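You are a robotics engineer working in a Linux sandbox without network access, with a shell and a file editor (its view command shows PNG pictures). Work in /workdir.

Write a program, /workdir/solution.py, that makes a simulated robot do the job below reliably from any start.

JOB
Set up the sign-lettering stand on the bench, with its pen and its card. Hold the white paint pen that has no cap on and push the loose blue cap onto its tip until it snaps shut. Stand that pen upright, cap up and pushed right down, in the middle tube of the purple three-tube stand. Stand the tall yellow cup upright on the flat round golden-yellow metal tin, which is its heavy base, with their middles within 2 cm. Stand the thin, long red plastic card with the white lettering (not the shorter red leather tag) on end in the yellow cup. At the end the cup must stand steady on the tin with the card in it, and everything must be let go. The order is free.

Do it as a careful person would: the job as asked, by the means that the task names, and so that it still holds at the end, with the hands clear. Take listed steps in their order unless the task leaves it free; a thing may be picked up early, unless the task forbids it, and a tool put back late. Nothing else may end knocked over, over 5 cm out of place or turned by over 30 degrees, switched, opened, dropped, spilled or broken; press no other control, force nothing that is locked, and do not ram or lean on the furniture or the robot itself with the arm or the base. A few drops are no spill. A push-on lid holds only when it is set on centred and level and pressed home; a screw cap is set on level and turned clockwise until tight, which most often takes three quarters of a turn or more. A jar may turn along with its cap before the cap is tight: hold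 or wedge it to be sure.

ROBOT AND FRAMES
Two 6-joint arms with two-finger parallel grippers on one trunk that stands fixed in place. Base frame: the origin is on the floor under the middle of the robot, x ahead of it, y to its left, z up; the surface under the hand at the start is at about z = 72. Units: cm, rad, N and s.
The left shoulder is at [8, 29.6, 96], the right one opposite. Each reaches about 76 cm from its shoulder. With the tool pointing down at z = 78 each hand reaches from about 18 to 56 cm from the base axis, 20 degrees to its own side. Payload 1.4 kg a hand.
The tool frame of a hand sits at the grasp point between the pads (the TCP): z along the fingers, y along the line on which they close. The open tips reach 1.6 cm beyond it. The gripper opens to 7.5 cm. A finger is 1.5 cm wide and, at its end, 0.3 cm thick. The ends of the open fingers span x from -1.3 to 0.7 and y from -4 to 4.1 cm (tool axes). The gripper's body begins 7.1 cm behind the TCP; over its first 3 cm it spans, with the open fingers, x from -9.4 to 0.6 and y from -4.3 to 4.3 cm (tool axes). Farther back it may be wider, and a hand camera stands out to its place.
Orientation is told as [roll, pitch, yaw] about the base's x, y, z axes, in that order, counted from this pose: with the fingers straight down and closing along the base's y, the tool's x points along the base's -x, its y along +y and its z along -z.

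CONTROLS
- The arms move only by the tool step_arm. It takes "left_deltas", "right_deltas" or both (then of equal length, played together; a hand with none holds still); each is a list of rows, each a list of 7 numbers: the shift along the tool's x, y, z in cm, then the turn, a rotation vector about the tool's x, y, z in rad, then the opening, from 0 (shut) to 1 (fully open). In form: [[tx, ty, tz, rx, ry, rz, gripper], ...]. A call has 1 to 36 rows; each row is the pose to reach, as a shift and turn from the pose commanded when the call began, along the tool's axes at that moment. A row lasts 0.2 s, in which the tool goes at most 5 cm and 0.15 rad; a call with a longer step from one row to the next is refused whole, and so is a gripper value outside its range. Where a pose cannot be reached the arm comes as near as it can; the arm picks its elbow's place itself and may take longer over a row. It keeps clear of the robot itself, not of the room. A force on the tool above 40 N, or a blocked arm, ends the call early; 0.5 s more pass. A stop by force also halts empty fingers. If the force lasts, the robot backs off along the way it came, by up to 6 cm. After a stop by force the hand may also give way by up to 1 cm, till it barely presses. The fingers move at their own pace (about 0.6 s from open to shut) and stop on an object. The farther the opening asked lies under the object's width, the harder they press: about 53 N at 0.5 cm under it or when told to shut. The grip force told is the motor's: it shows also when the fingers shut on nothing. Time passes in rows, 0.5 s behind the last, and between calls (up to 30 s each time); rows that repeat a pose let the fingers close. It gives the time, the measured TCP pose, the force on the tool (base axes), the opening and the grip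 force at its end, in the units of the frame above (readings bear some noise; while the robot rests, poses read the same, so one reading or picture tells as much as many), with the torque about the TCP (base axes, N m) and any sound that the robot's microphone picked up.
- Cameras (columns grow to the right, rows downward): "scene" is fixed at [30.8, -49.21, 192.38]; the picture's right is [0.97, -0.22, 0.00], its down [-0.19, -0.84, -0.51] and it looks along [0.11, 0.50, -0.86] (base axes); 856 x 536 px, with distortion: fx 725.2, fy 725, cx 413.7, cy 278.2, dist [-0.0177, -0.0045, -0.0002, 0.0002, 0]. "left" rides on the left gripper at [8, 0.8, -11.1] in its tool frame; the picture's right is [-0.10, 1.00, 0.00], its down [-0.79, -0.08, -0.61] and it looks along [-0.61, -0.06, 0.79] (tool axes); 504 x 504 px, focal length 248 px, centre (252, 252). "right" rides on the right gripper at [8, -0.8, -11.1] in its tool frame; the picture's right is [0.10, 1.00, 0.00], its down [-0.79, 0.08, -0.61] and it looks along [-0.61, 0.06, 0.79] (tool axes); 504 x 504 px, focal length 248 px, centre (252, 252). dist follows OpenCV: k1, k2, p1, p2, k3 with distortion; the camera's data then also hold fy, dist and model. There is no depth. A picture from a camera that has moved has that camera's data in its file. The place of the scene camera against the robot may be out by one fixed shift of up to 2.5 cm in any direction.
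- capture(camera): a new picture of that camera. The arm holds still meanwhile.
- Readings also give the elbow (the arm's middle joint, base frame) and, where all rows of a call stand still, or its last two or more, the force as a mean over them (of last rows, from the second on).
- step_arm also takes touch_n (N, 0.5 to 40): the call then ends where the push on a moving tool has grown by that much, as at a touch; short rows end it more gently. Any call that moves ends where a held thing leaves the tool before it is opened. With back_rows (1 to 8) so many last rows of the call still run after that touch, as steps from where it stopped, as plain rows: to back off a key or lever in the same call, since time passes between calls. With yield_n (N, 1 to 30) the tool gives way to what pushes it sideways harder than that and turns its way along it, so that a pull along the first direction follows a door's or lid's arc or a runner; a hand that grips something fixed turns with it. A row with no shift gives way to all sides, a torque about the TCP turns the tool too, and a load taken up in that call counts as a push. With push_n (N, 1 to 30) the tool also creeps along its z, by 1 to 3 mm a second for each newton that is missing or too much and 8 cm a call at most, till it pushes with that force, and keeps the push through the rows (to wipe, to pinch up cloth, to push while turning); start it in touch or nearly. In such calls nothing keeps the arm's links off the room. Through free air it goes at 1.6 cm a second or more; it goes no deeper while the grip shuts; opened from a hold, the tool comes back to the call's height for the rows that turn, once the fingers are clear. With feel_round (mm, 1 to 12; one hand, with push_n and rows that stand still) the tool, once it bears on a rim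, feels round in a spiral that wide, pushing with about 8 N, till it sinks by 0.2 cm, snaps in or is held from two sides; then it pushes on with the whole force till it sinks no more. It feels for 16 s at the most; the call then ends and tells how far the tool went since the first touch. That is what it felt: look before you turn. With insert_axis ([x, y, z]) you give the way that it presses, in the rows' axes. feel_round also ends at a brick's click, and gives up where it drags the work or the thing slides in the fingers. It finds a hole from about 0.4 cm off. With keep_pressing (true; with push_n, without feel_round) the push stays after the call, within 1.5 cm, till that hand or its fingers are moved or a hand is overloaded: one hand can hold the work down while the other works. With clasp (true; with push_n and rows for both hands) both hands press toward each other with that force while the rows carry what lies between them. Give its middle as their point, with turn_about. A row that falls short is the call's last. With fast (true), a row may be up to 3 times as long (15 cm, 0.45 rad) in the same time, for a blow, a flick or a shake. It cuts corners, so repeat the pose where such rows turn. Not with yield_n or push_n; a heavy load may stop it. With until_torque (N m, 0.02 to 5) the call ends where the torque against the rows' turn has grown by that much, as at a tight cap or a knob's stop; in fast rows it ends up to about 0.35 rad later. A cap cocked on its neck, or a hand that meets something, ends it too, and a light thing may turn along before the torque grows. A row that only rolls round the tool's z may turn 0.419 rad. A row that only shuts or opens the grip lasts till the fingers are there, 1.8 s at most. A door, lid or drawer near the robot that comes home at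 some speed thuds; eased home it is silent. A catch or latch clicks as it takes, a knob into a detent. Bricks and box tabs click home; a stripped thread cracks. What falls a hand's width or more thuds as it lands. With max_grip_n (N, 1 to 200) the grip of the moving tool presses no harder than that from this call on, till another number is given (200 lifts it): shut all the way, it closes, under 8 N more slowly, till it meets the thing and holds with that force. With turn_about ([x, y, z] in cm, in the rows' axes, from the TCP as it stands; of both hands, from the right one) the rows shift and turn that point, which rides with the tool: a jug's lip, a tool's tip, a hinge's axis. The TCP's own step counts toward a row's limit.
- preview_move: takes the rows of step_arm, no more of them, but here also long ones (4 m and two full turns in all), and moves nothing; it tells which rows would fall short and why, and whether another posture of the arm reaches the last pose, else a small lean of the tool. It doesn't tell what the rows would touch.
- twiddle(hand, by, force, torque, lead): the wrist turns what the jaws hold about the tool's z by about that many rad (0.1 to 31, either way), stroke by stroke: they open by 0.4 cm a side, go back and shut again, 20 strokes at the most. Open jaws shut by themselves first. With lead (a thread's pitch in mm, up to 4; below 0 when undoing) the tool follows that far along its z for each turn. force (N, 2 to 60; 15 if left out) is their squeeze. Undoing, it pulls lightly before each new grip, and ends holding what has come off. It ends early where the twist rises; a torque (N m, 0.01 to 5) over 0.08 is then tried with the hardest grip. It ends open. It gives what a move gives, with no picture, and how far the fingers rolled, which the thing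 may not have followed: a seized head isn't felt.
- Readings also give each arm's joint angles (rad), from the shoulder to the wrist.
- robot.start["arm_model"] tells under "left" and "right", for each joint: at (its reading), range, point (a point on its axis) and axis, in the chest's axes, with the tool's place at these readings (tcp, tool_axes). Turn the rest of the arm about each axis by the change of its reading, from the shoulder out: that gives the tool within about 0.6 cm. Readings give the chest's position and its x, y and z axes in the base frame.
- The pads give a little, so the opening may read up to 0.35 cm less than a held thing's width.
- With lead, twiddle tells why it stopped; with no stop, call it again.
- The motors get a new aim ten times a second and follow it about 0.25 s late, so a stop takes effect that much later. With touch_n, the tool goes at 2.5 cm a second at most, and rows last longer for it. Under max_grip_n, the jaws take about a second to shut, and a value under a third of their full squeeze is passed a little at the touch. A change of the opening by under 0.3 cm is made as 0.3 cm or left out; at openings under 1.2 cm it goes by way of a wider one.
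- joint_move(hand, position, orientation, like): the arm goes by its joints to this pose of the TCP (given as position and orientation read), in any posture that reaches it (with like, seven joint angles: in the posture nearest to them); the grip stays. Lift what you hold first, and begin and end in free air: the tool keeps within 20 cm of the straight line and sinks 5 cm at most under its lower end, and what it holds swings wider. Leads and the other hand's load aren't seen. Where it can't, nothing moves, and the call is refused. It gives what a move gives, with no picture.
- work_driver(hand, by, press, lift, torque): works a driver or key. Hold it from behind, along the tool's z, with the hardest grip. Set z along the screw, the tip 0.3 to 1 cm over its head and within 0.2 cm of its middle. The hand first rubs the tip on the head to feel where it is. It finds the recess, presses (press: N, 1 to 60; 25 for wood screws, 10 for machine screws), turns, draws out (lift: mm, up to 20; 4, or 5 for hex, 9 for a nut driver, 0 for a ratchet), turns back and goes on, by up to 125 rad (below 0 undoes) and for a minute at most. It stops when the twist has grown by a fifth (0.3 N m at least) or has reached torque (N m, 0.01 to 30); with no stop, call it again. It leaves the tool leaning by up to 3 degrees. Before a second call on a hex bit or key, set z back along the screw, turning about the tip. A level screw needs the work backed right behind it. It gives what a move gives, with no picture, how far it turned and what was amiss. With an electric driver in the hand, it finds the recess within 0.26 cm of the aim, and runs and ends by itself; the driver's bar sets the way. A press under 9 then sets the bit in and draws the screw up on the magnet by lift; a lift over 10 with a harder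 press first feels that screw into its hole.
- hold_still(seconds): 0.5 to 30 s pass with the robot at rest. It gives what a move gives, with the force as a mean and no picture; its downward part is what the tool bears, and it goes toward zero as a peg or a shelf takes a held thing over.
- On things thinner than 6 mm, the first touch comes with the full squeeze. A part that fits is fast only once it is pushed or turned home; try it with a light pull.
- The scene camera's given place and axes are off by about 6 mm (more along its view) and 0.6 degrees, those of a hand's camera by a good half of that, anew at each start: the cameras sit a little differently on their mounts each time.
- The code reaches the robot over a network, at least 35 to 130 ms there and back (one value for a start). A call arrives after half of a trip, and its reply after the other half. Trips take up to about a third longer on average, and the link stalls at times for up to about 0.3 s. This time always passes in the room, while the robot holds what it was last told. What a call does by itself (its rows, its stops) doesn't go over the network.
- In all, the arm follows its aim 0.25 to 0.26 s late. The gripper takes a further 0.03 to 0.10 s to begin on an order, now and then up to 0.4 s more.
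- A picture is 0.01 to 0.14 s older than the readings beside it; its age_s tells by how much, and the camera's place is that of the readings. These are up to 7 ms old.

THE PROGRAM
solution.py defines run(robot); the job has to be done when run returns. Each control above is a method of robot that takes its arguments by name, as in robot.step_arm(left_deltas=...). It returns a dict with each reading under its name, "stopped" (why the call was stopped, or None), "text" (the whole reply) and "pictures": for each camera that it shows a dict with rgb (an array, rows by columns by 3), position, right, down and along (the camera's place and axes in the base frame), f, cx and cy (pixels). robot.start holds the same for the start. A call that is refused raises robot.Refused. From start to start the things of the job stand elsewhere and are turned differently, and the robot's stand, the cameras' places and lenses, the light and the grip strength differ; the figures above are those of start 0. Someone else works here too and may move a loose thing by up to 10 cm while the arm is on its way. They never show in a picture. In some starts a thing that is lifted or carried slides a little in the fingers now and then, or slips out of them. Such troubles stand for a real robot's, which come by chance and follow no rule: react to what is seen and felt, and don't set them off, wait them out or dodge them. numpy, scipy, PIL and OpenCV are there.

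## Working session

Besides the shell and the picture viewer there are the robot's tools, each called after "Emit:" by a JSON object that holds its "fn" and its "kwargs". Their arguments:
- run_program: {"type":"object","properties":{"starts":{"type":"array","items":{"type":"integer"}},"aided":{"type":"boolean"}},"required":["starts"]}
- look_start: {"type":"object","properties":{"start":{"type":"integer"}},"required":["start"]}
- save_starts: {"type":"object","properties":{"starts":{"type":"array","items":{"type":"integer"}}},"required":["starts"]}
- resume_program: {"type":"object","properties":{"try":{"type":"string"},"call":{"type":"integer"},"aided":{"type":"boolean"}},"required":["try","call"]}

Start 0 reads:
t: 0.0
left_position: [30.85, 24.72, 98.78]
left_orientation: [0.005, -0.002, 0.002]
left_wrist_force: [-0.7, 0.3, -0.8]
left_ft_torque: [0.01, 0.0, -0.01]
left_width: 7.49
left_finger_force: 0.1
left_joint angles: [0.182, 0.094, 0.0, 1.695, 1.351, 1.576, 0.182]
left_elbow: [10.4, 29.19, 122.3]
right_position: [30.1, -40.01, 99.44]
right_orientation: [-0.01, 0.0, -0.003]
right_wrist_force: [-0.5, 0.6, 0.2]
right_ft_torque: [-0.01, 0.02, -0.01]
right_width: 7.49
right_finger_force: 0.0
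right_joint angles: [-0.332, 0.112, 0.0, 1.651, 1.375, 1.581, -0.328]
right_elbow: [10.72, -31.61, 122.19]
chest position: [-0.0, 0.0, 95.99]
chest axes: [[1.0, 0.0, 0.0], [0.0, 1.0, 0.0], [0.0, 0.0, 1.0]]
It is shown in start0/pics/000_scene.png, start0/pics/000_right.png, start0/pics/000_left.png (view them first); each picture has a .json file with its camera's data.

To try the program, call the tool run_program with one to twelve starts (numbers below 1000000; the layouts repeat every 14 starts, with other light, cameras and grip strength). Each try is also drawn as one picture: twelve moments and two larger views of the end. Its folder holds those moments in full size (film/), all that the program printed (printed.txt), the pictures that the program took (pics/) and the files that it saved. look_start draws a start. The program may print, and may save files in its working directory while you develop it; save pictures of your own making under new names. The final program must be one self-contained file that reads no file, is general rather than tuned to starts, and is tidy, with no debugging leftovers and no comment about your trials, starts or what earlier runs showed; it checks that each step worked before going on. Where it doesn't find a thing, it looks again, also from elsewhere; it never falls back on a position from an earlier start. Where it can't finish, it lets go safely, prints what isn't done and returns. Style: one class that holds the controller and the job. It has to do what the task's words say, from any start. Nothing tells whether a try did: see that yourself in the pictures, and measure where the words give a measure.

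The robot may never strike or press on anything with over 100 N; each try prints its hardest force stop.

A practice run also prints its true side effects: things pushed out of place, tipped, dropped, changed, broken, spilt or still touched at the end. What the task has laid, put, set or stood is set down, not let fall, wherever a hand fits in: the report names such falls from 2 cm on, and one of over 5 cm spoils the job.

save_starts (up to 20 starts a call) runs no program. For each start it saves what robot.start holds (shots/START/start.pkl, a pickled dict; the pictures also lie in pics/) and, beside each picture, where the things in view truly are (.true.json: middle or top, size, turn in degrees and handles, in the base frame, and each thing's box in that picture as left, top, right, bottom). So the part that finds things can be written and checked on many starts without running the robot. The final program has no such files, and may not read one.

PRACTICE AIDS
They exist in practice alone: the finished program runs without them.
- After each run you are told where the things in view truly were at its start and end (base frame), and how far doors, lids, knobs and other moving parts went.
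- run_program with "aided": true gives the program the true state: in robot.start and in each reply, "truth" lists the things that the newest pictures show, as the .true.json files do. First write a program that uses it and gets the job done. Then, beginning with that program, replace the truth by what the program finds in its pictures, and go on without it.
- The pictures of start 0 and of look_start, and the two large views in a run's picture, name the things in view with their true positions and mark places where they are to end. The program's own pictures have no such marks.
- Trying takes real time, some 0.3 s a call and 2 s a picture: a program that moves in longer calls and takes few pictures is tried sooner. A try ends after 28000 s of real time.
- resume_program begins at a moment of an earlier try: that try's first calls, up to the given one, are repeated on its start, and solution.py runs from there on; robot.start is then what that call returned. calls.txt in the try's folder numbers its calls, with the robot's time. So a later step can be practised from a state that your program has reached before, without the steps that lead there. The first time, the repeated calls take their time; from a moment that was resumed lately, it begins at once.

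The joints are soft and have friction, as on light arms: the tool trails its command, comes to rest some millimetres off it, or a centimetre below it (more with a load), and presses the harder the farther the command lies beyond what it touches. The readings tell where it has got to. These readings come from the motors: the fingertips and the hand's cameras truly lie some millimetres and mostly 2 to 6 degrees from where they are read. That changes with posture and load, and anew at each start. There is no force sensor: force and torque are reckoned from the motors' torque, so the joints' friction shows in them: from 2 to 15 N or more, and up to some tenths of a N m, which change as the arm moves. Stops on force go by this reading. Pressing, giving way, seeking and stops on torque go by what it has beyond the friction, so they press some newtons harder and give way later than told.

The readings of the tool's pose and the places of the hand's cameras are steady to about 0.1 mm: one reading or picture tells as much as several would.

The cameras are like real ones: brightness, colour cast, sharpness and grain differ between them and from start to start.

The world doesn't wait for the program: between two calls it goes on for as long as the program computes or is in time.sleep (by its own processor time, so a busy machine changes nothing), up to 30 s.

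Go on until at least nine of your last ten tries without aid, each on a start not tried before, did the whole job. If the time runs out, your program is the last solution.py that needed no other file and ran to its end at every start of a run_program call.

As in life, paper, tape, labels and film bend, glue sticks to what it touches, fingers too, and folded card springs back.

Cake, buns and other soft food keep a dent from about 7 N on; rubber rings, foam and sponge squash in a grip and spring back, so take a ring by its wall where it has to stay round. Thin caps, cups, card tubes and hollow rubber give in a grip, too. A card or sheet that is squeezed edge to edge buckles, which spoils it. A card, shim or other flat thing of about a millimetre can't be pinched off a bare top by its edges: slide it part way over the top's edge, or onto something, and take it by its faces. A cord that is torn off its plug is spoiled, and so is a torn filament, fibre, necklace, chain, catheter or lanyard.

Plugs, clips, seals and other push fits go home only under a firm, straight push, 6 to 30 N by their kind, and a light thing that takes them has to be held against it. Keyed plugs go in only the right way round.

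```bash
cd /workdir; ls -laR . | head -50; cat start0/pics/*.json; nproc; free -g; python3 -c "import cv2, numpy, scipy; print(cv2.__version__, numpy.__version__, scipy.__version__)"
```

```text
.:
total 16
drwxr-xr-x  4 agent agent 4096 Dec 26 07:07 .
drwxr-xr-x 22 root  root  4096 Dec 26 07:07 ..
drwxr-xr-x  2 agent agent 4096 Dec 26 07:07 pics
drwxr-xr-x  3 agent agent 4096 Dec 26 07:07 start0

./pics:
total 8
drwxr-xr-x 2 agent agent 4096 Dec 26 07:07 .
drwxr-xr-x 4 agent agent 4096 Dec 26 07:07 ..

./start0:
total 12
drwxr-xr-x 3 agent agent 4096 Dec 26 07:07 .
drwxr-xr-x 4 agent agent 4096 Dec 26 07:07 ..
drwxr-xr-x 2 agent agent 4096 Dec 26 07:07 pics

./start0/pics:
total 1284
drwxr-xr-x 2 agent agent   4096 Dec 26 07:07 .
drwxr-xr-x 3 agent agent   4096 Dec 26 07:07 ..
-rw-r--r-- 1 agent agent    197 Jan  1  1970 000_left.json
-rw-r--r-- 1 agent agent 318972 Jan  1  1970 000_left.png
-rw-r--r-- 1 agent agent    198 Jan  1  1970 000_right.json
-rw-r--r-- 1 agent agent 369580 Jan  1  1970 000_right.png
-rw-r--r-- 1 agent agent    275 Jan  1  1970 000_scene.json
-rw-r--r-- 1 agent agent 600035 Jan  1  1970 000_scene.png
{"position": [22.81, 25.51, 109.84], "right": [0.0947, 0.9955, 0.0039], "down": [0.7851, -0.0771, 0.6146], "along": [0.6122, -0.0551, -0.7888], "f": 248.1, "cx": 252.0, "cy": 252.0, "age_s": 0.035}{"position": [22.13, -40.56, 110.49], "right": [-0.0954, 0.9954, -0.0108], "down": [0.7864, 0.0821, 0.6124], "along": [0.6104, 0.0499, -0.7906], "f": 248.1, "cx": 252.0, "cy": 252.0, "age_s": 0.036}{"position": [30.8, -49.21, 192.38], "right": [0.975, -0.2223, 0.0], "down": [-0.1909, -0.8374, -0.5121], "along": [0.1138, 0.4993, -0.8589], "f": 725.2, "cx": 413.7, "cy": 278.2, "fy": 725.0, "dist": [-0.0177, -0.0045, -0.0002, 0.0002, 0], "model": "radial", "age_s":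 0.103}2
               total        used        free      shared  buff/cache   available
Mem:               3           0           3           0           0           3
Swap:              0           0           0
4.12.0 2.3.5 1.16.1
```

View /workdir/start0/pics/000_scene.png

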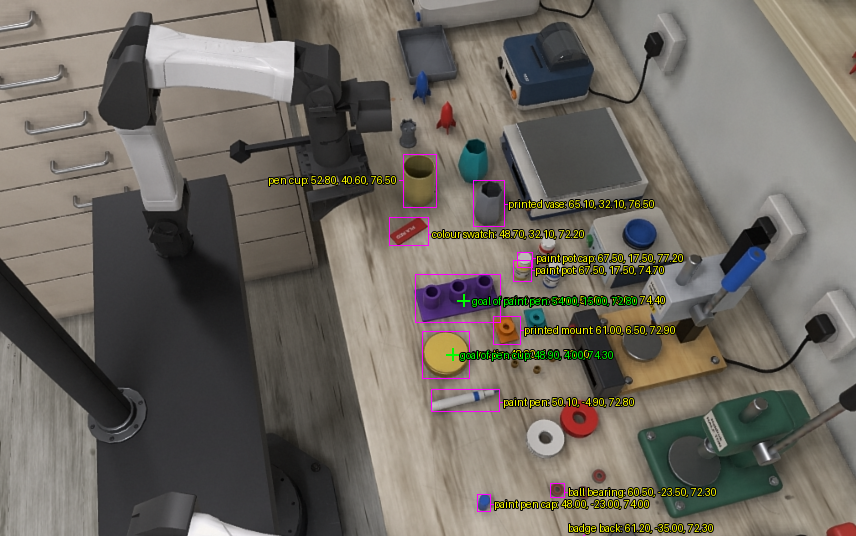

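View /workdir/start0/pics/000_right.png

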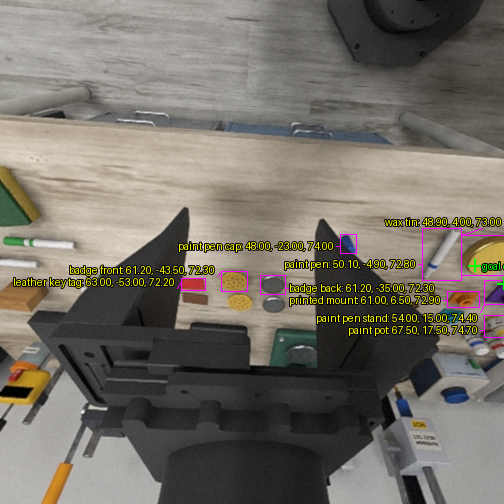

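View /workdir/start0/pics/000_left.png

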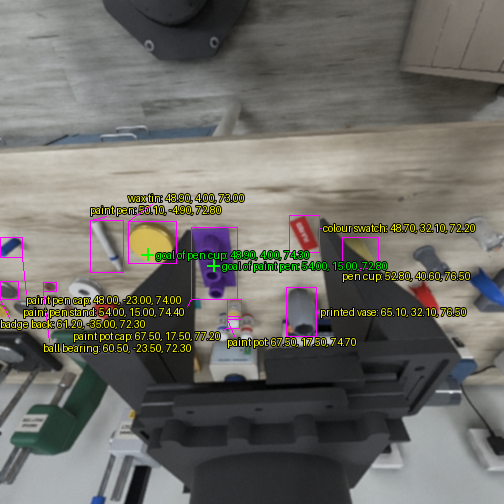

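Emit:
{"fn": "save_starts", "kwargs": {"starts": [0,1,2,3,4,5,6,7,8,9,10,11,12,13,14,15,16,17,18,19]}}

```text
shots/0: start.pkl, pics/000_scene.true.json, pics/000_right.true.json, pics/000_left.true.json
shots/1: start.pkl, pics/000_scene.true.json, pics/000_right.true.json, pics/000_left.true.json
shots/2: start.pkl, pics/000_scene.true.json, pics/000_right.true.json, pics/000_left.true.json
shots/3: start.pkl, pics/000_scene.true.json, pics/000_right.true.json, pics/000_left.true.json
shots/4: start.pkl, pics/000_scene.true.json, pics/000_right.true.json, pics/000_left.true.json
shots/5: start.pkl, pics/000_scene.true.json, pics/000_right.true.json, pics/000_left.true.json
shots/6: start.pkl, pics/000_scene.true.json, pics/000_right.true.json, pics/000_left.true.json
shots/7: start.pkl, pics/000_scene.true.json, pics/000_right.true.json, pics/000_left.true.json
shots/8: start.pkl, pics/000_scene.true.json, pics/000_right.true.json, pics/000_left.true.json
shots/9: start.pkl, pics/000_scene.true.json, pics/000_right.true.json, pics/000_left.true.json
shots/10: start.pkl, pics/000_scene.true.json, pics/000_right.true.json, pics/000_left.true.json
shots/11: start.pkl, pics/000_scene.true.json, pics/000_right.true.json, pics/000_left.true.json
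shots/12: start.pkl, pics/000_scene.true.json, pics/000_right.true.json, pics/000_left.true.json
shots/13: start.pkl, pics/000_scene.true.json, pics/000_right.true.json, pics/000_left.true.json
shots/14: start.pkl, pics/000_scene.true.json, pics/000_right.true.json, pics/000_left.true.json
shots/15: start.pkl, pics/000_scene.true.json, pics/000_right.true.json, pics/000_left.true.json
shots/16: start.pkl, pics/000_scene.true.json, pics/000_right.true.json, pics/000_left.true.json
shots/17: start.pkl, pics/000_scene.true.json, pics/000_right.true.json, pics/000_left.true.json
shots/18: start.pkl, pics/000_scene.true.json, pics/000_right.true.json, pics/000_left.true.json
shots/19: start.pkl, pics/000_scene.true.json, pics/000_right.true.json, pics/000_left.true.json
```

```bash
cd /workdir; ls shots/0 shots/0/pics; cat shots/0/pics/000_scene.true.json; echo; python3 -c "
import pickle
s=pickle.load(open('shots/0/start.pkl','rb'))
for k,v in s.items():
    if k=='pictures':
        for c,p in v.items(): print(c,{a:(b.shape if a=='rgb' else b) for a,b in p.items()})
    else: print(k,repr(v))
"
```

```text
shots/0:
pics
start.pkl

shots/0/pics:
000_left.json
000_left.png
000_left.true.json
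000_right.json
000_right.png
000_right.true.json
000_scene.json
000_scene.png
000_scene.true.json
{"time_s": 0.0, "things": [{"name": "paint pen", "centre": [50.1, -4.9, 72.8], "size": [1.6, 1.6, 12.3], "yaw": 91.0, "tilt": 90, "foot_top_z": [71.7, 73.9], "box": [431, 389, 499, 411]}, {"name": "paint pen stand middle well", "top": [54.0, 15.0, 72.8], "size": [2.2, 2.2], "yaw": 0.0}, {"name": "pen cup", "centre": [52.8, 40.6, 76.5], "size": [6.4, 6.4, 9.0], "yaw": -63.0, "tilt": 0, "foot_top_z": [72.0, 81.0], "box": [403, 154, 436, 207]}, {"name": "wax tin", "centre": [48.9, 4.0, 73.0], "size": [8.4, 8.4, 2.0], "yaw": 24.0, "tilt": 0, "foot_top_z": [72.0, 74.0], "box": [422, 331, 469, 378]}, {"name": "colour swatch", "centre": [48.7, 32.1, 72.2], "size": [7.5, 3.0, 0.4], "yaw": -156.0, "tilt": 0, "foot_top_z": [72.0, 72.4], "box": [389, 217, 428, 245]}, {"name": "paint pen cap", "centre": [48.0, -23.0, 74.0], "size": [1.8, 1.8, 4.0], "yaw": 0.0, "tilt": 0, "foot_top_z": [72.0, 76.0], "box": [477, 494, 490, 511]}, {"name": "paint pen stand", "centre": [54.0, 15.0, 74.4], "size": [15.0, 7.0, 4.8], "yaw": 0.0, "tilt": 0, "foot_top_z": [72.0, 76.8], "box": [415, 274, 500, 322]}, {"name": "badge front", "centre": [61.2, -43.5, 72.3], "size": [5.8, 5.8, 0.6], "yaw": -88.0, "tilt": 0, "foot_top_z": [72.0, 72.6]}, {"name": "badge back", "centre": [61.2, -35.0, 72.3], "size": [5.4, 5.4, 0.7], "yaw": -88.0, "tilt": 0, "foot_top_z": [72.0, 72.7], "box": [568, 543, 603, 559]}, {"name": "printed vase", "centre": [65.1, 32.1, 76.5], "size": [6.1, 6.2, 9.0], "yaw": 20.0, "tilt": 0, "foot_top_z": [72.0, 81.0], "box": [473, 180, 504, 226]}, {"name": "paint pot cap", "centre": [67.5, 17.5, 77.2], "size": [2.6, 2.6, 1.3], "yaw": -92.0, "tilt": 0, "foot_top_z": [76.6, 77.9], "box": [517, 252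, 532, 267]}, {"name": "printed mount", "centre": [61.0, 6.5, 72.9], "size": [5.0, 3.6, 1.8], "yaw": -88.0, "tilt": 0, "foot_top_z": [72.0, 73.8], "box": [493, 316, 520, 344]}, {"name": "ball bearing", "centre": [60.5, -23.5, 72.3], "size": [2.2, 2.2, 0.7], "yaw": -92.0, "tilt": 0, "foot_top_z": [72.0, 72.7], "box": [550, 483, 564, 497]}, {"name": "leather key tag", "centre": [63.0, -53.0, 72.2], "size": [6.0, 3.4, 0.5], "yaw": -88.0, "tilt": 0, "foot_top_z": [72.0, 72.5]}, {"name": "paint pot", "centre": [67.5, 17.5, 74.7], "size": [3.0, 3.0, 5.5], "yaw": -92.0, "tilt": 0, "foot_top_z": [72.0, 77.5], "box": [513, 260, 531, 281]}]}
stopped None
text 't: 0.0\nleft_position: [30.85, 24.72, 98.78]\nleft_orientation: [0.005, -0.002, 0.002]\nleft_wrist_force: [-0.7, 0.3, -0.8]\nleft_ft_torque: [0.01, 0.0, -0.01]\nleft_width: 7.49\nleft_finger_force: 0.1\nleft_joint angles: [0.182, 0.094, 0.0, 1.695, 1.351, 1.576, 0.182]\nleft_elbow: [10.4, 29.19, 122.3]\nright_position: [30.1, -40.01, 99.44]\nright_orientation: [-0.01, 0.0, -0.003]\nright_wrist_force: [-0.5, 0.6, 0.2]\nright_ft_torque: [-0.01, 0.02, -0.01]\nright_width: 7.49\nright_finger_force: 0.0\nright_joint angles: [-0.332, 0.112, 0.0, 1.651, 1.375, 1.581, -0.328]\nright_elbow: [10.72, -31.61, 122.19]\nchest position: [-0.0, 0.0, 95.99]\nchest axes: [[1.0, 0.0, 0.0], [0.0, 1.0, 0.0], [0.0, 0.0, 1.0]]'
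t 0.0
left_position [30.85, 24.72, 98.78]
left_orientation [0.005, -0.002, 0.002]
left_wrist_force [-0.7, 0.3, -0.8]
left_ft_torque [0.01, 0.0, -0.01]
left_width 7.49
left_finger_force 0.1
left_joint angles [0.182, 0.094, 0.0, 1.695, 1.351, 1.576, 0.182]
left_elbow [10.4, 29.19, 122.3]
right_position [30.1, -40.01, 99.44]
right_orientation [-0.01, 0.0, -0.003]
right_wrist_force [-0.5, 0.6, 0.2]
right_ft_torque [-0.01, 0.02, -0.01]
right_width 7.49
right_finger_force 0.0
right_joint angles [-0.332, 0.112, 0.0, 1.651, 1.375, 1.581, -0.328]
right_elbow [10.72, -31.61, 122.19]
chest position [-0.0, 0.0, 95.99]
chest axes [[1.0, 0.0, 0.0], [0.0, 1.0, 0.0], [0.0, 0.0, 1.0]]
scene {'position': array([ 30.8 , -49.21, 192.38]), 'right': array([ 0.975 , -0.2223,  0.    ]), 'down': array([-0.1909, -0.8374, -0.5121]), 'along': array([ 0.1138,  0.4993, -0.8589]), 'f': 725.2, 'cx': 413.7, 'cy': 278.2, 'fy': 725.0, 'dist': array([-0.0177, -0.0045, -0.0002,  0.0002,  0.    ]), 'model': 'radial', 'age_s': 0.103, 'rgb': (536, 856, 3)}
right {'position': array([ 22.13, -40.56, 110.49]), 'right': array([-0.0954,  0.9954, -0.0108]), 'down': array([0.7864, 0.0821, 0.6124]), 'along': array([ 0.6104,  0.0499, -0.7906]), 'f': 248.1, 'cx': 252.0, 'cy': 252.0, 'age_s': 0.036, 'rgb': (504, 504, 3)}
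left {'position': array([ 22.81,  25.51, 109.84]), 'right': array([0.0947, 0.9955, 0.0039]), 'down': array([ 0.7851, -0.0771,  0.6146]), 'along': array([ 0.6122, -0.0551, -0.7888]), 'f': 248.1, 'cx': 252.0, 'cy': 252.0, 'age_s': 0.035, 'rgb': (504, 504, 3)}
arm_model {'left': {'at': [0.18117, 0.0939, 0.0, 1.69524, 1.35088, 1.57568, 0.18221], 'range': [[-2.58309, 3.01942], [-1.53589, 2.05949], [0.0, 0.0], [0.03491, 3.05433], [-1.53589, 1.53589], [0.03491, 3.10669], [-2.05949, 2.05949]], 'point': [[6.0, 30.0, -4.09], [7.97, 29.64, 0.0], [7.97, 29.64, 0.0], [10.4, 29.19, 26.28], [35.21, 24.65, 26.83], [39.11, 23.94, 19.44], [35.23, 24.67, 15.9]], 'axis': [[0.0, 0.0, -1.0], [0.1801, 0.9836, 0.0], [0.0, 0.0, 0.0], [0.1801, 0.9836, 0.0], [0.1801, 0.9836, 0.0], [0.9836, -0.1801, 0.0015], [-0.0023, -0.0045, 1.0]], 'slides': [False, False, False, False, False, False, False], 'tcp': [30.86, 24.72, 2.79], 'tool_axes': [[-1.0, -0.001, -0.0023], [-0.0011, 1.0, 0.0045], [0.0023, 0.0045, -1.0]]}, 'right': {'at': [-0.33231, 0.11188, 0.0, 1.65056, 1.37567, 1.58057, -0.3283], 'range': [[-2.58309, 3.01942], [-1.53589, 2.05949], [0.0, 0.0], [0.03491, 3.05433], [-1.53589, 1.53589], [0.03491, 3.10669], [-2.05949, 2.05949]], 'point': [[6.0, -30.0, -4.09], [7.89, -30.65, 0.0], [7.89, -30.65, 0.0], [10.68, -31.61, 26.24], [34.49, -39.83, 27.46], [38.25, -41.13, 20.07], [34.51, -39.88, 16.53]], 'axis': [[0.0, 0.0, 1.0], [0.3263, 0.9453, 0.0], [0.0, 0.0, 0.0], [0.3263, 0.9453, 0.0], [0.3263, 0.9453, 0.0], [-0.9453, 0.3263, -0.0035], [0.0001, -0.0104, -0.9999]], 'slides': [False, False, False, False, False, False, False], 'tcp': [30.12, -40.0, 3.43], 'tool_axes': [[-1.0, 0.004, -0.0001], [0.004, 0.9999, -0.0104], [0.0001, -0.0104, -0.9999]]}}
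```

```bash
cd /workdir; mkdir -p dev view; cat > dev/tab.py <<'E'
import json,pickle,glob,sys
names=["paint pen","paint pen cap","paint pen stand","paint pen stand middle well","pen cup","wax tin","colour swatch"]
for s in range(20):
    T={}
    for c in ['scene','left','right']:
        for t in json.load(open(f'shots/{s}/pics/000_{c}.true.json'))['things']:
            T.setdefault(t['name'],t)
    st=pickle.load(open(f'shots/{s}/start.pkl','rb'))
    print('==',s,st['left_position'],st['right_position'],st['chest position'],st['pictures']['scene']['position'],st['pictures']['scene']['f'],st['pictures']['scene']['rgb'].shape)
    for n in names:
        t=T.get(n)
        if t: print('   ',n,t.get('centre',t.get('top')),t['size'],t['yaw'],t.get('tilt'),t.get('foot_top_z'))
        else: print('   ',n,'MISSING')
    print('    others',[(n,t.get('centre')) for n,t in T.items() if n not in names])
E
python3 dev/tab.py
```

```text
== 0 [30.85, 24.72, 98.78] [30.1, -40.01, 99.44] [-0.0, 0.0, 95.99] [ 30.8  -49.21 192.38] 725.2 (536, 856, 3)
    paint pen [50.1, -4.9, 72.8] [1.6, 1.6, 12.3] 91.0 90 [71.7, 73.9]
    paint pen cap [48.0, -23.0, 74.0] [1.8, 1.8, 4.0] 0.0 0 [72.0, 76.0]
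    paint pen stand [54.0, 15.0, 74.4] [15.0, 7.0, 4.8] 0.0 0 [72.0, 76.8]
    paint pen stand middle well [54.0, 15.0, 72.8] [2.2, 2.2] 0.0 None None
    pen cup [52.8, 40.6, 76.5] [6.4, 6.4, 9.0] -63.0 0 [72.0, 81.0]
    wax tin [48.9, 4.0, 73.0] [8.4, 8.4, 2.0] 24.0 0 [72.0, 74.0]
    colour swatch [48.7, 32.1, 72.2] [7.5, 3.0, 0.4] -156.0 0 [72.0, 72.4]
    others [('badge front', [61.2, -43.5, 72.3]), ('badge back', [61.2, -35.0, 72.3]), ('printed vase', [65.1, 32.1, 76.5]), ('paint pot cap', [67.5, 17.5, 77.2]), ('printed mount', [61.0, 6.5, 72.9]), ('ball bearing', [60.5, -23.5, 72.3]), ('leather key tag', [63.0, -53.0, 72.2]), ('paint pot', [67.5, 17.5, 74.7])]
== 1 [31.65, 23.89, 91.65] [36.25, -47.69, 91.9] [0.0, 0.0, 95.98] [ 63.75 -77.28 218.06] 503.2 (536, 856, 3)
    paint pen [50.1, -9.9, 72.8] [1.6, 1.6, 12.3] 91.0 90 [71.7, 73.9]
    paint pen cap [48.0, -28.0, 74.0] [1.8, 1.8, 4.0] 0.0 0 [72.0, 76.0]
    paint pen stand [54.0, 10.0, 74.4] [15.0, 7.0, 4.8] 0.0 0 [72.0, 76.8]
    paint pen stand middle well [54.0, 10.0, 72.8] [2.2, 2.2] 0.0 None None
    pen cup [50.1, 33.3, 76.5] [6.4, 6.4, 9.0] -119.0 0 [72.0, 81.0]
    wax tin [46.6, -2.0, 73.0] [8.4, 8.4, 2.0] -165.0 0 [72.0, 74.0]
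    colour swatch [51.8, 23.4, 72.2] [7.5, 3.0, 0.4] -94.0 0 [72.0, 72.4]
    others [('pen tub', None), ('wheeled stand', [10.5, 299.0, 33.7]), ('badge front', [61.2, -48.5, 72.3]), ('badge back', [61.2, -40.0, 72.3]), ('leather key tag', [63.0, -58.0, 72.2]), ('ball bearing', [60.5, -28.5, 72.3]), ('printed vase', [65.1, 27.1, 76.5]), ('game turret', [54.0, 50.0, 74.8])]
== 2 [29.39, 16.01, 100.25] [28.52, -42.84, 95.98] [0.02, -0.01, 96.01] [ 26.89 -72.12 224.16] 725.2 (536, 856, 3)
    paint pen [50.1, -9.9, 72.8] [1.6, 1.6, 12.3] 91.0 90 [71.7, 73.9]
    paint pen cap [48.0, -28.0, 74.0] [1.8, 1.8, 4.0] 0.0 0 [72.0, 76.0]
    paint pen stand [54.0, 10.0, 74.4] [15.0, 7.0, 4.8] 0.0 0 [72.0, 76.8]
    paint pen stand middle well [54.0, 10.0, 72.8] [2.2, 2.2] 0.0 None None
    pen cup [50.1, 28.3, 76.5] [6.4, 6.4, 9.0] 107.0 0 [72.0, 81.0]
    wax tin [49.1, -1.5, 73.0] [8.4, 8.4, 2.0] -80.0 0 [72.0, 74.0]
    colour swatch [38.4, 27.7, 72.2] [7.5, 3.0, 0.4] 103.0 0 [72.0, 72.4]
    others [('pen tub', None), ('badge back', [61.2, -40.0, 72.3]), ('badge front', [61.2, -48.5, 72.3]), ('ball bearing', [60.5, -28.5, 72.3]), ('printed mount', [61.0, 1.5, 72.9]), ('leather key tag', [63.0, -58.0, 72.2]), ('paint pot cap', [67.5, 12.5, 77.2]), ('printed vase', [65.1, 27.1, 76.5])]
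== 3 [36.09, 15.77, 92.0] [34.67, -49.82, 95.33] [0.0, -0.01, 96.02] [ 82.31 -42.63 201.47] 432.4 (536, 856, 3)
    paint pen [50.1, -14.9, 72.8] [1.6, 1.6, 12.3] 91.0 90 [71.7, 73.9]
    paint pen cap [48.0, -33.0, 74.0] [1.8, 1.8, 4.0] 0.0 0 [72.0, 76.0]
    paint pen stand [54.0, 5.0, 74.4] [15.0, 7.0, 4.8] 0.0 0 [72.0, 76.8]
    paint pen stand middle well [54.0, 5.0, 72.8] [2.2, 2.2] 0.0 None None
    pen cup [46.4, 26.4, 76.5] [6.4, 6.4, 9.0] 45.0 0 [72.0, 81.0]
    wax tin [47.6, -7.4, 73.0] [8.4, 8.4, 2.0] -102.0 0 [72.0, 74.0]
    colour swatch [37.1, 28.0, 72.2] [7.5, 3.0, 0.4] -87.0 0 [72.0, 72.4]
    others [('wheeled stand', [10.5, 294.0, 33.7]), ('printed vase', [65.1, 22.1, 76.5]), ('badge front', [61.2, -53.5, 72.3]), ('paint pot cap', [67.5, 7.5, 77.2]), ('badge back', [61.2, -45.0, 72.3]), ('printed mount', [61.0, -3.5, 72.9]), ('paint pot', [67.5, 7.5, 74.7]), ('game turret', [54.0, 45.0, 74.8])]
== 4 [33.14, 21.8, 99.65] [36.79, -14.21, 91.99] [-0.0, -0.01, 95.99] [ 67.27 318.17 194.92] 541.0 (536, 856, 3)
    paint pen [45.1, -14.9, 72.8] [1.6, 1.6, 12.3] 91.0 90 [71.7, 73.9]
    paint pen cap [43.0, -33.0, 74.0] [1.8, 1.8, 4.0] 0.0 0 [72.0, 76.0]
    paint pen stand [49.0, 5.0, 74.4] [15.0, 7.0, 4.8] 0.0 0 [72.0, 76.8]
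    paint pen stand middle well [49.0, 5.0, 72.8] [2.2, 2.2] 0.0 None None
    pen cup [44.7, 31.1, 76.5] [6.4, 6.4, 9.0] 170.0 0 [72.0, 81.0]
    wax tin [39.8, -5.8, 73.0] [8.4, 8.4, 2.0] 32.0 0 [72.0, 74.0]
    colour swatch [50.9, 15.9, 72.2] [7.5, 3.0, 0.4] -42.0 0 [72.0, 72.4]
    others [('pen tub', None), ('brass insert', [55.5, -10.5, 72.6]), ('idler wheel', [56.2, -25.0, 72.9]), ('printed mount', [56.0, -3.5, 72.9]), ('ball bearing', [55.5, -33.5, 72.3])]
== 5 [29.47, 15.5, 101.69] [28.13, -43.15, 96.72] [0.01, -0.0, 95.99] [ 51.1  -58.01 176.63] 722.3 (536, 856, 3)
    paint pen [50.1, -9.9, 72.8] [1.6, 1.6, 12.3] 91.0 90 [71.7, 73.9]
    paint pen cap [48.0, -28.0, 74.0] [1.8, 1.8, 4.0] 0.0 0 [72.0, 76.0]
    paint pen stand [54.0, 10.0, 74.4] [15.0, 7.0, 4.8] 0.0 0 [72.0, 76.8]
    paint pen stand middle well [54.0, 10.0, 72.8] [2.2, 2.2] 0.0 None None
    pen cup [53.1, 32.0, 76.5] [6.4, 6.4, 9.0] -138.0 0 [72.0, 81.0]
    wax tin [49.8, -1.3, 73.0] [8.4, 8.4, 2.0] 98.0 0 [72.0, 74.0]
    colour swatch [37.4, 13.6, 72.2] [7.5, 3.0, 0.4] -18.0 0 [72.0, 72.4]
    others [('pen tub', None), ('badge back', [61.2, -40.0, 72.3]), ('badge front', [61.2, -48.5, 72.3]), ('ball bearing', [60.5, -28.5, 72.3])]
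== 6 [34.82, 18.77, 94.41] [28.72, -42.35, 95.74] [-0.01, 0.0, 95.99] [ 54.87 -19.26 228.63] 351.3 (536, 856, 3)
    paint pen [55.1, -4.9, 72.8] [1.6, 1.6, 12.3] 91.0 90 [71.7, 73.9]
    paint pen cap [53.0, -23.0, 74.0] [1.8, 1.8, 4.0] 0.0 0 [72.0, 76.0]
    paint pen stand [59.0, 15.0, 74.4] [15.0, 7.0, 4.8] 0.0 0 [72.0, 76.8]
    paint pen stand middle well [59.0, 15.0, 72.8] [2.2, 2.2] 0.0 None None
    pen cup [58.6, 28.3, 76.5] [6.4, 6.4, 9.0] -162.0 0 [72.0, 81.0]
    wax tin [53.0, 4.6, 73.0] [8.4, 8.4, 2.0] -16.0 0 [72.0, 74.0]
    colour swatch [45.5, 21.5, 72.2] [7.5, 3.0, 0.4] -70.0 0 [72.0, 72.4]
    others [('pen tub', None), ('wheeled stand', [15.5, 304.0, 33.7]), ('printed mount', [66.0, 6.5, 72.9]), ('paint pot cap', [72.5, 17.5, 77.2]), ('printed vase', [70.1, 32.1, 76.5]), ('paint pot', [72.5, 17.5, 74.7]), ('badge front', [66.2, -43.5, 72.3]), ('badge back', [66.2, -35.0, 72.3])]
== 7 [29.7, 15.46, 97.1] [27.98, -44.01, 97.62] [-0.0, -0.01, 96.01] [  22.16 -116.14  126.57] 725.2 (536, 856, 3)
    paint pen [55.1, -9.9, 72.8] [1.6, 1.6, 12.3] 91.0 90 [71.7, 73.9]
    paint pen cap [53.0, -28.0, 74.0] [1.8, 1.8, 4.0] 0.0 0 [72.0, 76.0]
    paint pen stand [59.0, 10.0, 74.4] [15.0, 7.0, 4.8] 0.0 0 [72.0, 76.8]
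    paint pen stand middle well [59.0, 10.0, 72.8] [2.2, 2.2] 0.0 None None
    pen cup [60.0, 28.0, 76.5] [6.4, 6.4, 9.0] 74.0 0 [72.0, 81.0]
    wax tin [48.8, -1.7, 73.0] [8.4, 8.4, 2.0] 16.0 0 [72.0, 74.0]
    colour swatch [56.9, 19.0, 72.2] [7.5, 3.0, 0.4] 158.0 0 [72.0, 72.4]
    others [('pen tub', None)]
== 8 [32.51, 22.15, 99.09] [31.91, -9.94, 97.1] [0.01, 0.01, 96.01] [ 81.83 -48.8  179.22] 483.1 (536, 856, 3)
    paint pen [50.1, -9.9, 72.8] [1.6, 1.6, 12.3] 91.0 90 [71.7, 73.9]
    paint pen cap [48.0, -28.0, 74.0] [1.8, 1.8, 4.0] 0.0 0 [72.0, 76.0]
    paint pen stand [54.0, 10.0, 74.4] [15.0, 7.0, 4.8] 0.0 0 [72.0, 76.8]
    paint pen stand middle well [54.0, 10.0, 72.8] [2.2, 2.2] 0.0 None None
    pen cup [53.3, 34.9, 76.5] [6.4, 6.4, 9.0] -71.0 0 [72.0, 81.0]
    wax tin [50.1, -0.8, 73.0] [8.4, 8.4, 2.0] 130.0 0 [72.0, 74.0]
    colour swatch [40.8, 9.9, 72.2] [7.5, 3.0, 0.4] 166.0 0 [72.0, 72.4]
    others [('pen tub', None), ('wheeled stand', [10.5, 299.0, 33.7]), ('brass insert', [60.5, -5.5, 72.6]), ('idler wheel', [61.2, -20.0, 72.9]), ('printed mount', [61.0, 1.5, 72.9]), ('printed vase', [65.1, 27.1, 76.5]), ('ball bearing', [60.5, -28.5, 72.3]), ('paint pot cap', [67.5, 12.5, 77.2])]
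== 9 [31.5, 25.25, 102.6] [29.17, -41.81, 97.38] [0.0, 0.01, 95.99] [  95.96 -103.22  232.89] 647.4 (536, 856, 3)
    paint pen [50.1, -9.9, 72.8] [1.6, 1.6, 12.3] 91.0 90 [71.7, 73.9]
    paint pen cap [48.0, -28.0, 74.0] [1.8, 1.8, 4.0] 0.0 0 [72.0, 76.0]
    paint pen stand [54.0, 10.0, 74.4] [15.0, 7.0, 4.8] 0.0 0 [72.0, 76.8]
    paint pen stand middle well [54.0, 10.0, 72.8] [2.2, 2.2] 0.0 None None
    pen cup [50.2, 34.4, 76.5] [6.4, 6.4, 9.0] 178.0 0 [72.0, 81.0]
    wax tin [50.4, -1.4, 73.0] [8.4, 8.4, 2.0] -95.0 0 [72.0, 74.0]
    colour swatch [41.6, 33.0, 72.2] [7.5, 3.0, 0.4] 156.0 0 [72.0, 72.4]
    others [('pen tub', None), ('wheeled stand', [10.5, 299.0, 33.7]), ('badge back', [61.2, -40.0, 72.3]), ('badge front', [61.2, -48.5, 72.3]), ('ball bearing', [60.5, -28.5, 72.3]), ('printed vase', [65.1, 27.1, 76.5]), ('game turret', [54.0, 50.0, 74.8])]
== 10 [29.81, 25.66, 100.1] [29.55, -41.0, 98.85] [-0.02, -0.0, 96.0] [ 92.63 -15.11 218.63] 478.1 (536, 856, 3)
    paint pen [50.1, -4.9, 72.8] [1.6, 1.6, 12.3] 91.0 90 [71.7, 73.9]
    paint pen cap [48.0, -23.0, 74.0] [1.8, 1.8, 4.0] 0.0 0 [72.0, 76.0]
    paint pen stand [54.0, 15.0, 74.4] [15.0, 7.0, 4.8] 0.0 0 [72.0, 76.8]
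    paint pen stand middle well [54.0, 15.0, 72.8] [2.2, 2.2] 0.0 None None
    pen cup [54.7, 37.6, 76.5] [6.4, 6.4, 9.0] 121.0 0 [72.0, 81.0]
    wax tin [51.7, 2.9, 73.0] [8.4, 8.4, 2.0] 72.0 0 [72.0, 74.0]
    colour swatch [40.6, 22.1, 72.2] [7.5, 3.0, 0.4] 153.0 0 [72.0, 72.4]
    others [('wheeled stand', [10.5, 304.0, 33.7]), ('badge front', [61.2, -43.5, 72.3]), ('badge back', [61.2, -35.0, 72.3]), ('printed vase', [65.1, 32.1, 76.5]), ('ball bearing', [60.5, -23.5, 72.3]), ('paint pot cap', [67.5, 17.5, 77.2])]
== 11 [35.87, 23.17, 97.09] [29.09, -42.01, 99.16] [-0.0, 0.01, 96.0] [ 88.91  -8.44 227.18] 446.2 (536, 856, 3)
    paint pen [45.1, -9.9, 72.8] [1.6, 1.6, 12.3] 91.0 90 [71.7, 73.9]
    paint pen cap [43.0, -28.0, 74.0] [1.8, 1.8, 4.0] 0.0 0 [72.0, 76.0]
    paint pen stand [49.0, 10.0, 74.4] [15.0, 7.0, 4.8] 0.0 0 [72.0, 76.8]
    paint pen stand middle well [49.0, 10.0, 72.8] [2.2, 2.2] 0.0 None None
    pen cup [43.4, 35.0, 76.5] [6.4, 6.4, 9.0] 141.0 0 [72.0, 81.0]
    wax tin [39.7, -1.2, 73.0] [8.4, 8.4, 2.0] -7.0 0 [72.0, 74.0]
    colour swatch [33.2, 18.6, 72.2] [7.5, 3.0, 0.4] -166.0 0 [72.0, 72.4]
    others [('wheeled stand', [5.5, 299.0, 33.7]), ('printed vase', [60.1, 27.1, 76.5]), ('paint pot cap', [62.5, 12.5, 77.2]), ('paint pot', [62.5, 12.5, 74.7]), ('game turret', [49.0, 50.0, 74.8]), ('badge back', [56.2, -40.0, 72.3]), ('printed mount', [56.0, 1.5, 72.9]), ('bench scale tare button', [67.6, 25.3, 75.6])]
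== 12 [29.66, 15.29, 100.66] [36.09, -48.06, 92.04] [0.0, -0.01, 96.0] [ 68.02 -28.32 220.81] 404.2 (536, 856, 3)
    paint pen [50.1, -9.9, 72.8] [1.6, 1.6, 12.3] 91.0 90 [71.7, 73.9]
    paint pen cap [48.0, -28.0, 74.0] [1.8, 1.8, 4.0] 0.0 0 [72.0, 76.0]
    paint pen stand [54.0, 10.0, 74.4] [15.0, 7.0, 4.8] 0.0 0 [72.0, 76.8]
    paint pen stand middle well [54.0, 10.0, 72.8] [2.2, 2.2] 0.0 None None
    pen cup [50.1, 34.8, 76.5] [6.4, 6.4, 9.0] -50.0 0 [72.0, 81.0]
    wax tin [48.3, 0.3, 73.0] [8.4, 8.4, 2.0] -102.0 0 [72.0, 74.0]
    colour swatch [39.8, 11.7, 72.2] [7.5, 3.0, 0.4] 170.0 0 [72.0, 72.4]
    others [('pen tub', None), ('wheeled stand', [10.5, 299.0, 33.7]), ('badge front', [61.2, -48.5, 72.3]), ('badge back', [61.2, -40.0, 72.3]), ('leather key tag', [63.0, -58.0, 72.2]), ('ball bearing', [60.5, -28.5, 72.3])]
== 13 [35.53, 26.04, 91.96] [37.22, -45.89, 91.93] [0.0, 0.01, 96.0] [  4.66 -86.72 107.82] 725.2 (536, 856, 3)
    paint pen [50.1, -4.9, 72.8] [1.6, 1.6, 12.3] 91.0 90 [71.7, 73.9]
    paint pen cap [48.0, -23.0, 74.0] [1.8, 1.8, 4.0] 0.0 0 [72.0, 76.0]
    paint pen stand [54.0, 15.0, 74.4] [15.0, 7.0, 4.8] 0.0 0 [72.0, 76.8]
    paint pen stand middle well [54.0, 15.0, 72.8] [2.2, 2.2] 0.0 None None
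    pen cup [46.4, 32.9, 76.5] [6.4, 6.4, 9.0] -83.0 0 [72.0, 81.0]
    wax tin [49.2, 5.7, 73.0] [8.4, 8.4, 2.0] -5.0 0 [72.0, 74.0]
    colour swatch [35.1, 18.8, 72.2] [7.5, 3.0, 0.4] -111.0 0 [72.0, 72.4]
    others [('pen tub', None), ('badge front', [61.2, -43.5, 72.3]), ('badge back', [61.2, -35.0, 72.3]), ('leather key tag', [63.0, -53.0, 72.2]), ('printed vase', [65.1, 32.1, 76.5]), ('paint pot cap', [67.5, 17.5, 77.2]), ('printed mount', [61.0, 6.5, 72.9])]
== 14 [32.37, 22.65, 98.41] [37.94, -43.9, 91.77] [0.01, -0.01, 95.99] [ 72.55 313.75 213.81] 497.6 (536, 856, 3)
    paint pen [50.1, -4.9, 72.8] [1.6, 1.6, 12.3] 91.0 90 [71.7, 73.9]
    paint pen cap [48.0, -23.0, 74.0] [1.8, 1.8, 4.0] 0.0 0 [72.0, 76.0]
    paint pen stand [54.0, 15.0, 74.4] [15.0, 7.0, 4.8] 0.0 0 [72.0, 76.8]
    paint pen stand middle well [54.0, 15.0, 72.8] [2.2, 2.2] 0.0 None None
    pen cup [52.8, 40.6, 76.5] [6.4, 6.4, 9.0] -63.0 0 [72.0, 81.0]
    wax tin [48.9, 4.0, 73.0] [8.4, 8.4, 2.0] 24.0 0 [72.0, 74.0]
    colour swatch [48.7, 32.1, 72.2] [7.5, 3.0, 0.4] -156.0 0 [72.0, 72.4]
    others [('pen tub', None), ('badge front', [61.2, -43.5, 72.3]), ('badge back', [61.2, -35.0, 72.3]), ('leather key tag', [63.0, -53.0, 72.2]), ('ball bearing', [60.5, -23.5, 72.3])]
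== 15 [34.9, 24.2, 96.01] [28.8, -42.83, 95.0] [-0.01, 0.0, 96.0] [ 78.9  -32.32 205.94] 411.6 (536, 856, 3)
    paint pen [50.1, -9.9, 72.8] [1.6, 1.6, 12.3] 91.0 90 [71.7, 73.9]
    paint pen cap [48.0, -28.0, 74.0] [1.8, 1.8, 4.0] 0.0 0 [72.0, 76.0]
    paint pen stand [54.0, 10.0, 74.4] [15.0, 7.0, 4.8] 0.0 0 [72.0, 76.8]
    paint pen stand middle well [54.0, 10.0, 72.8] [2.2, 2.2] 0.0 None None
    pen cup [50.1, 33.3, 76.5] [6.4, 6.4, 9.0] -119.0 0 [72.0, 81.0]
    wax tin [46.6, -2.0, 73.0] [8.4, 8.4, 2.0] -165.0 0 [72.0, 74.0]
    colour swatch [51.8, 23.4, 72.2] [7.5, 3.0, 0.4] -94.0 0 [72.0, 72.4]
    others [('wheeled stand', [10.5, 299.0, 33.7]), ('printed vase', [65.1, 27.1, 76.5]), ('game turret', [54.0, 50.0, 74.8]), ('paint pot cap', [67.5, 12.5, 77.2]), ('badge back', [61.2, -40.0, 72.3]), ('badge front', [61.2, -48.5, 72.3]), ('paint pot', [67.5, 12.5, 74.7])]
== 16 [31.71, 23.63, 95.69] [28.65, -42.91, 99.92] [-0.01, 0.01, 95.99] [ 86.79 -17.29 220.87] 421.4 (536, 856, 3)
    paint pen [50.1, -9.9, 72.8] [1.6, 1.6, 12.3] 91.0 90 [71.7, 73.9]
    paint pen cap [48.0, -28.0, 74.0] [1.8, 1.8, 4.0] 0.0 0 [72.0, 76.0]
    paint pen stand [54.0, 10.0, 74.4] [15.0, 7.0, 4.8] 0.0 0 [72.0, 76.8]
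    paint pen stand middle well [54.0, 10.0, 72.8] [2.2, 2.2] 0.0 None None
    pen cup [50.1, 28.3, 76.5] [6.4, 6.4, 9.0] 107.0 0 [72.0, 81.0]
    wax tin [49.1, -1.5, 73.0] [8.4, 8.4, 2.0] -80.0 0 [72.0, 74.0]
    colour swatch [38.4, 27.7, 72.2] [7.5, 3.0, 0.4] 103.0 0 [72.0, 72.4]
    others [('wheeled stand', [10.5, 299.0, 33.7]), ('printed vase', [65.1, 27.1, 76.5]), ('game turret', [54.0, 50.0, 74.8]), ('paint pot cap', [67.5, 12.5, 77.2]), ('badge back', [61.2, -40.0, 72.3]), ('badge front', [61.2, -48.5, 72.3]), ('paint pot', [67.5, 12.5, 74.7])]
== 17 [35.42, 17.21, 95.57] [34.69, -49.86, 94.59] [0.03, 0.01, 96.0] [ 77.67 -48.16 195.88] 431.4 (536, 856, 3)
    paint pen [50.1, -14.9, 72.8] [1.6, 1.6, 12.3] 91.0 90 [71.7, 73.9]
    paint pen cap [48.0, -33.0, 74.0] [1.8, 1.8, 4.0] 0.0 0 [72.0, 76.0]
    paint pen stand [54.0, 5.0, 74.4] [15.0, 7.0, 4.8] 0.0 0 [72.0, 76.8]
    paint pen stand middle well [54.0, 5.0, 72.8] [2.2, 2.2] 0.0 None None
    pen cup [46.4, 26.4, 76.5] [6.4, 6.4, 9.0] 45.0 0 [72.0, 81.0]
    wax tin [47.6, -7.4, 73.0] [8.4, 8.4, 2.0] -102.0 0 [72.0, 74.0]
    colour swatch [37.1, 28.0, 72.2] [7.5, 3.0, 0.4] -87.0 0 [72.0, 72.4]
    others [('wheeled stand', [10.5, 294.0, 33.7]), ('badge front', [61.2, -53.5, 72.3]), ('badge back', [61.2, -45.0, 72.3]), ('printed vase', [65.1, 22.1, 76.5]), ('paint pot cap', [67.5, 7.5, 77.2]), ('ball bearing', [60.5, -33.5, 72.3]), ('game turret', [54.0, 45.0, 74.8]), ('paint pot', [67.5, 7.5, 74.7])]
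== 18 [34.03, 20.39, 97.71] [27.75, -44.39, 101.24] [0.0, 0.0, 96.01] [ 58.17 -31.43 217.77] 375.5 (536, 856, 3)
    paint pen [45.1, -14.9, 72.8] [1.6, 1.6, 12.3] 91.0 90 [71.7, 73.9]
    paint pen cap [43.0, -33.0, 74.0] [1.8, 1.8, 4.0] 0.0 0 [72.0, 76.0]
    paint pen stand [49.0, 5.0, 74.4] [15.0, 7.0, 4.8] 0.0 0 [72.0, 76.8]
    paint pen stand middle well [49.0, 5.0, 72.8] [2.2, 2.2] 0.0 None None
    pen cup [44.7, 31.1, 76.5] [6.4, 6.4, 9.0] 170.0 0 [72.0, 81.0]
    wax tin [39.8, -5.8, 73.0] [8.4, 8.4, 2.0] 32.0 0 [72.0, 74.0]
    colour swatch [50.9, 15.9, 72.2] [7.5, 3.0, 0.4] -42.0 0 [72.0, 72.4]
    others [('wheeled stand', [5.5, 294.0, 33.7]), ('printed vase', [60.1, 22.1, 76.5]), ('game turret', [49.0, 45.0, 74.8]), ('paint pot cap', [62.5, 7.5, 77.2]), ('paint pot', [62.5, 7.5, 74.7]), ('bench scale tare button', [67.6, 20.3, 75.6]), ('badge back', [56.2, -45.0, 72.3])]
== 19 [32.62, 22.03, 97.71] [28.41, -43.21, 100.92] [-0.01, -0.01, 96.0] [  1.64 -43.02 203.64] 376.2 (536, 856, 3)
    paint pen [50.1, -9.9, 72.8] [1.6, 1.6, 12.3] 91.0 90 [71.7, 73.9]
    paint pen cap [48.0, -28.0, 74.0] [1.8, 1.8, 4.0] 0.0 0 [72.0, 76.0]
    paint pen stand [54.0, 10.0, 74.4] [15.0, 7.0, 4.8] 0.0 0 [72.0, 76.8]
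    paint pen stand middle well [54.0, 10.0, 72.8] [2.2, 2.2] 0.0 None None
    pen cup [53.1, 32.0, 76.5] [6.4, 6.4, 9.0] -138.0 0 [72.0, 81.0]
    wax tin [49.8, -1.3, 73.0] [8.4, 8.4, 2.0] 98.0 0 [72.0, 74.0]
    colour swatch [37.4, 13.6, 72.2] [7.5, 3.0, 0.4] -18.0 0 [72.0, 72.4]
    others [('wheeled stand', [10.5, 299.0, 33.7]), ('printed vase', [65.1, 27.1, 76.5]), ('paint pot cap', [67.5, 12.5, 77.2]), ('game turret', [54.0, 50.0, 74.8]), ('printed mount', [61.0, 1.5, 72.9]), ('paint pot', [67.5, 12.5, 74.7]), ('badge back', [61.2, -40.0, 72.3]), ('badge front', [61.2, -48.5, 72.3])]
```

```bash
cd /workdir; cat > dev/mont.py <<'E'
import sys,cv2,numpy as np
def mont(files,cols,out,scale=1.0):
    ims=[cv2.imread(f) for f in files]
    ims=[cv2.resize(i,None,fx=scale,fy=scale,interpolation=cv2.INTER_AREA if scale<1 else cv2.INTER_CUBIC) for i in ims]
    h=max(i.shape[0] for i in ims);w=max(i.shape[1] for i in ims)
    rows=(len(ims)+cols-1)//cols
    M=np.zeros((rows*h,cols*w,3),np.uint8)
    for k,i in enumerate(ims):
        M[k//cols*h:k//cols*h+i.shape[0],k%cols*w:k%cols*w+i.shape[1]]=i
    cv2.imwrite(out,M)
if __name__=='__main__':
    mont(sys.argv[4:],int(sys.argv[2]),sys.argv[1],float(sys.argv[3]))
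E
python3 dev/mont.py view/a.png 2 1 shots/{1,2,3,4}/pics/000_scene.png; python3 dev/mont.py view/b.png 2 1 shots/{5,6,7,8}/pics/000_scene.png;  python3 dev/mont.py view/c.png 2 1 shots/{9,10,11,12,13,14}/pics/000_scene.png
```

```text
(no output)
```

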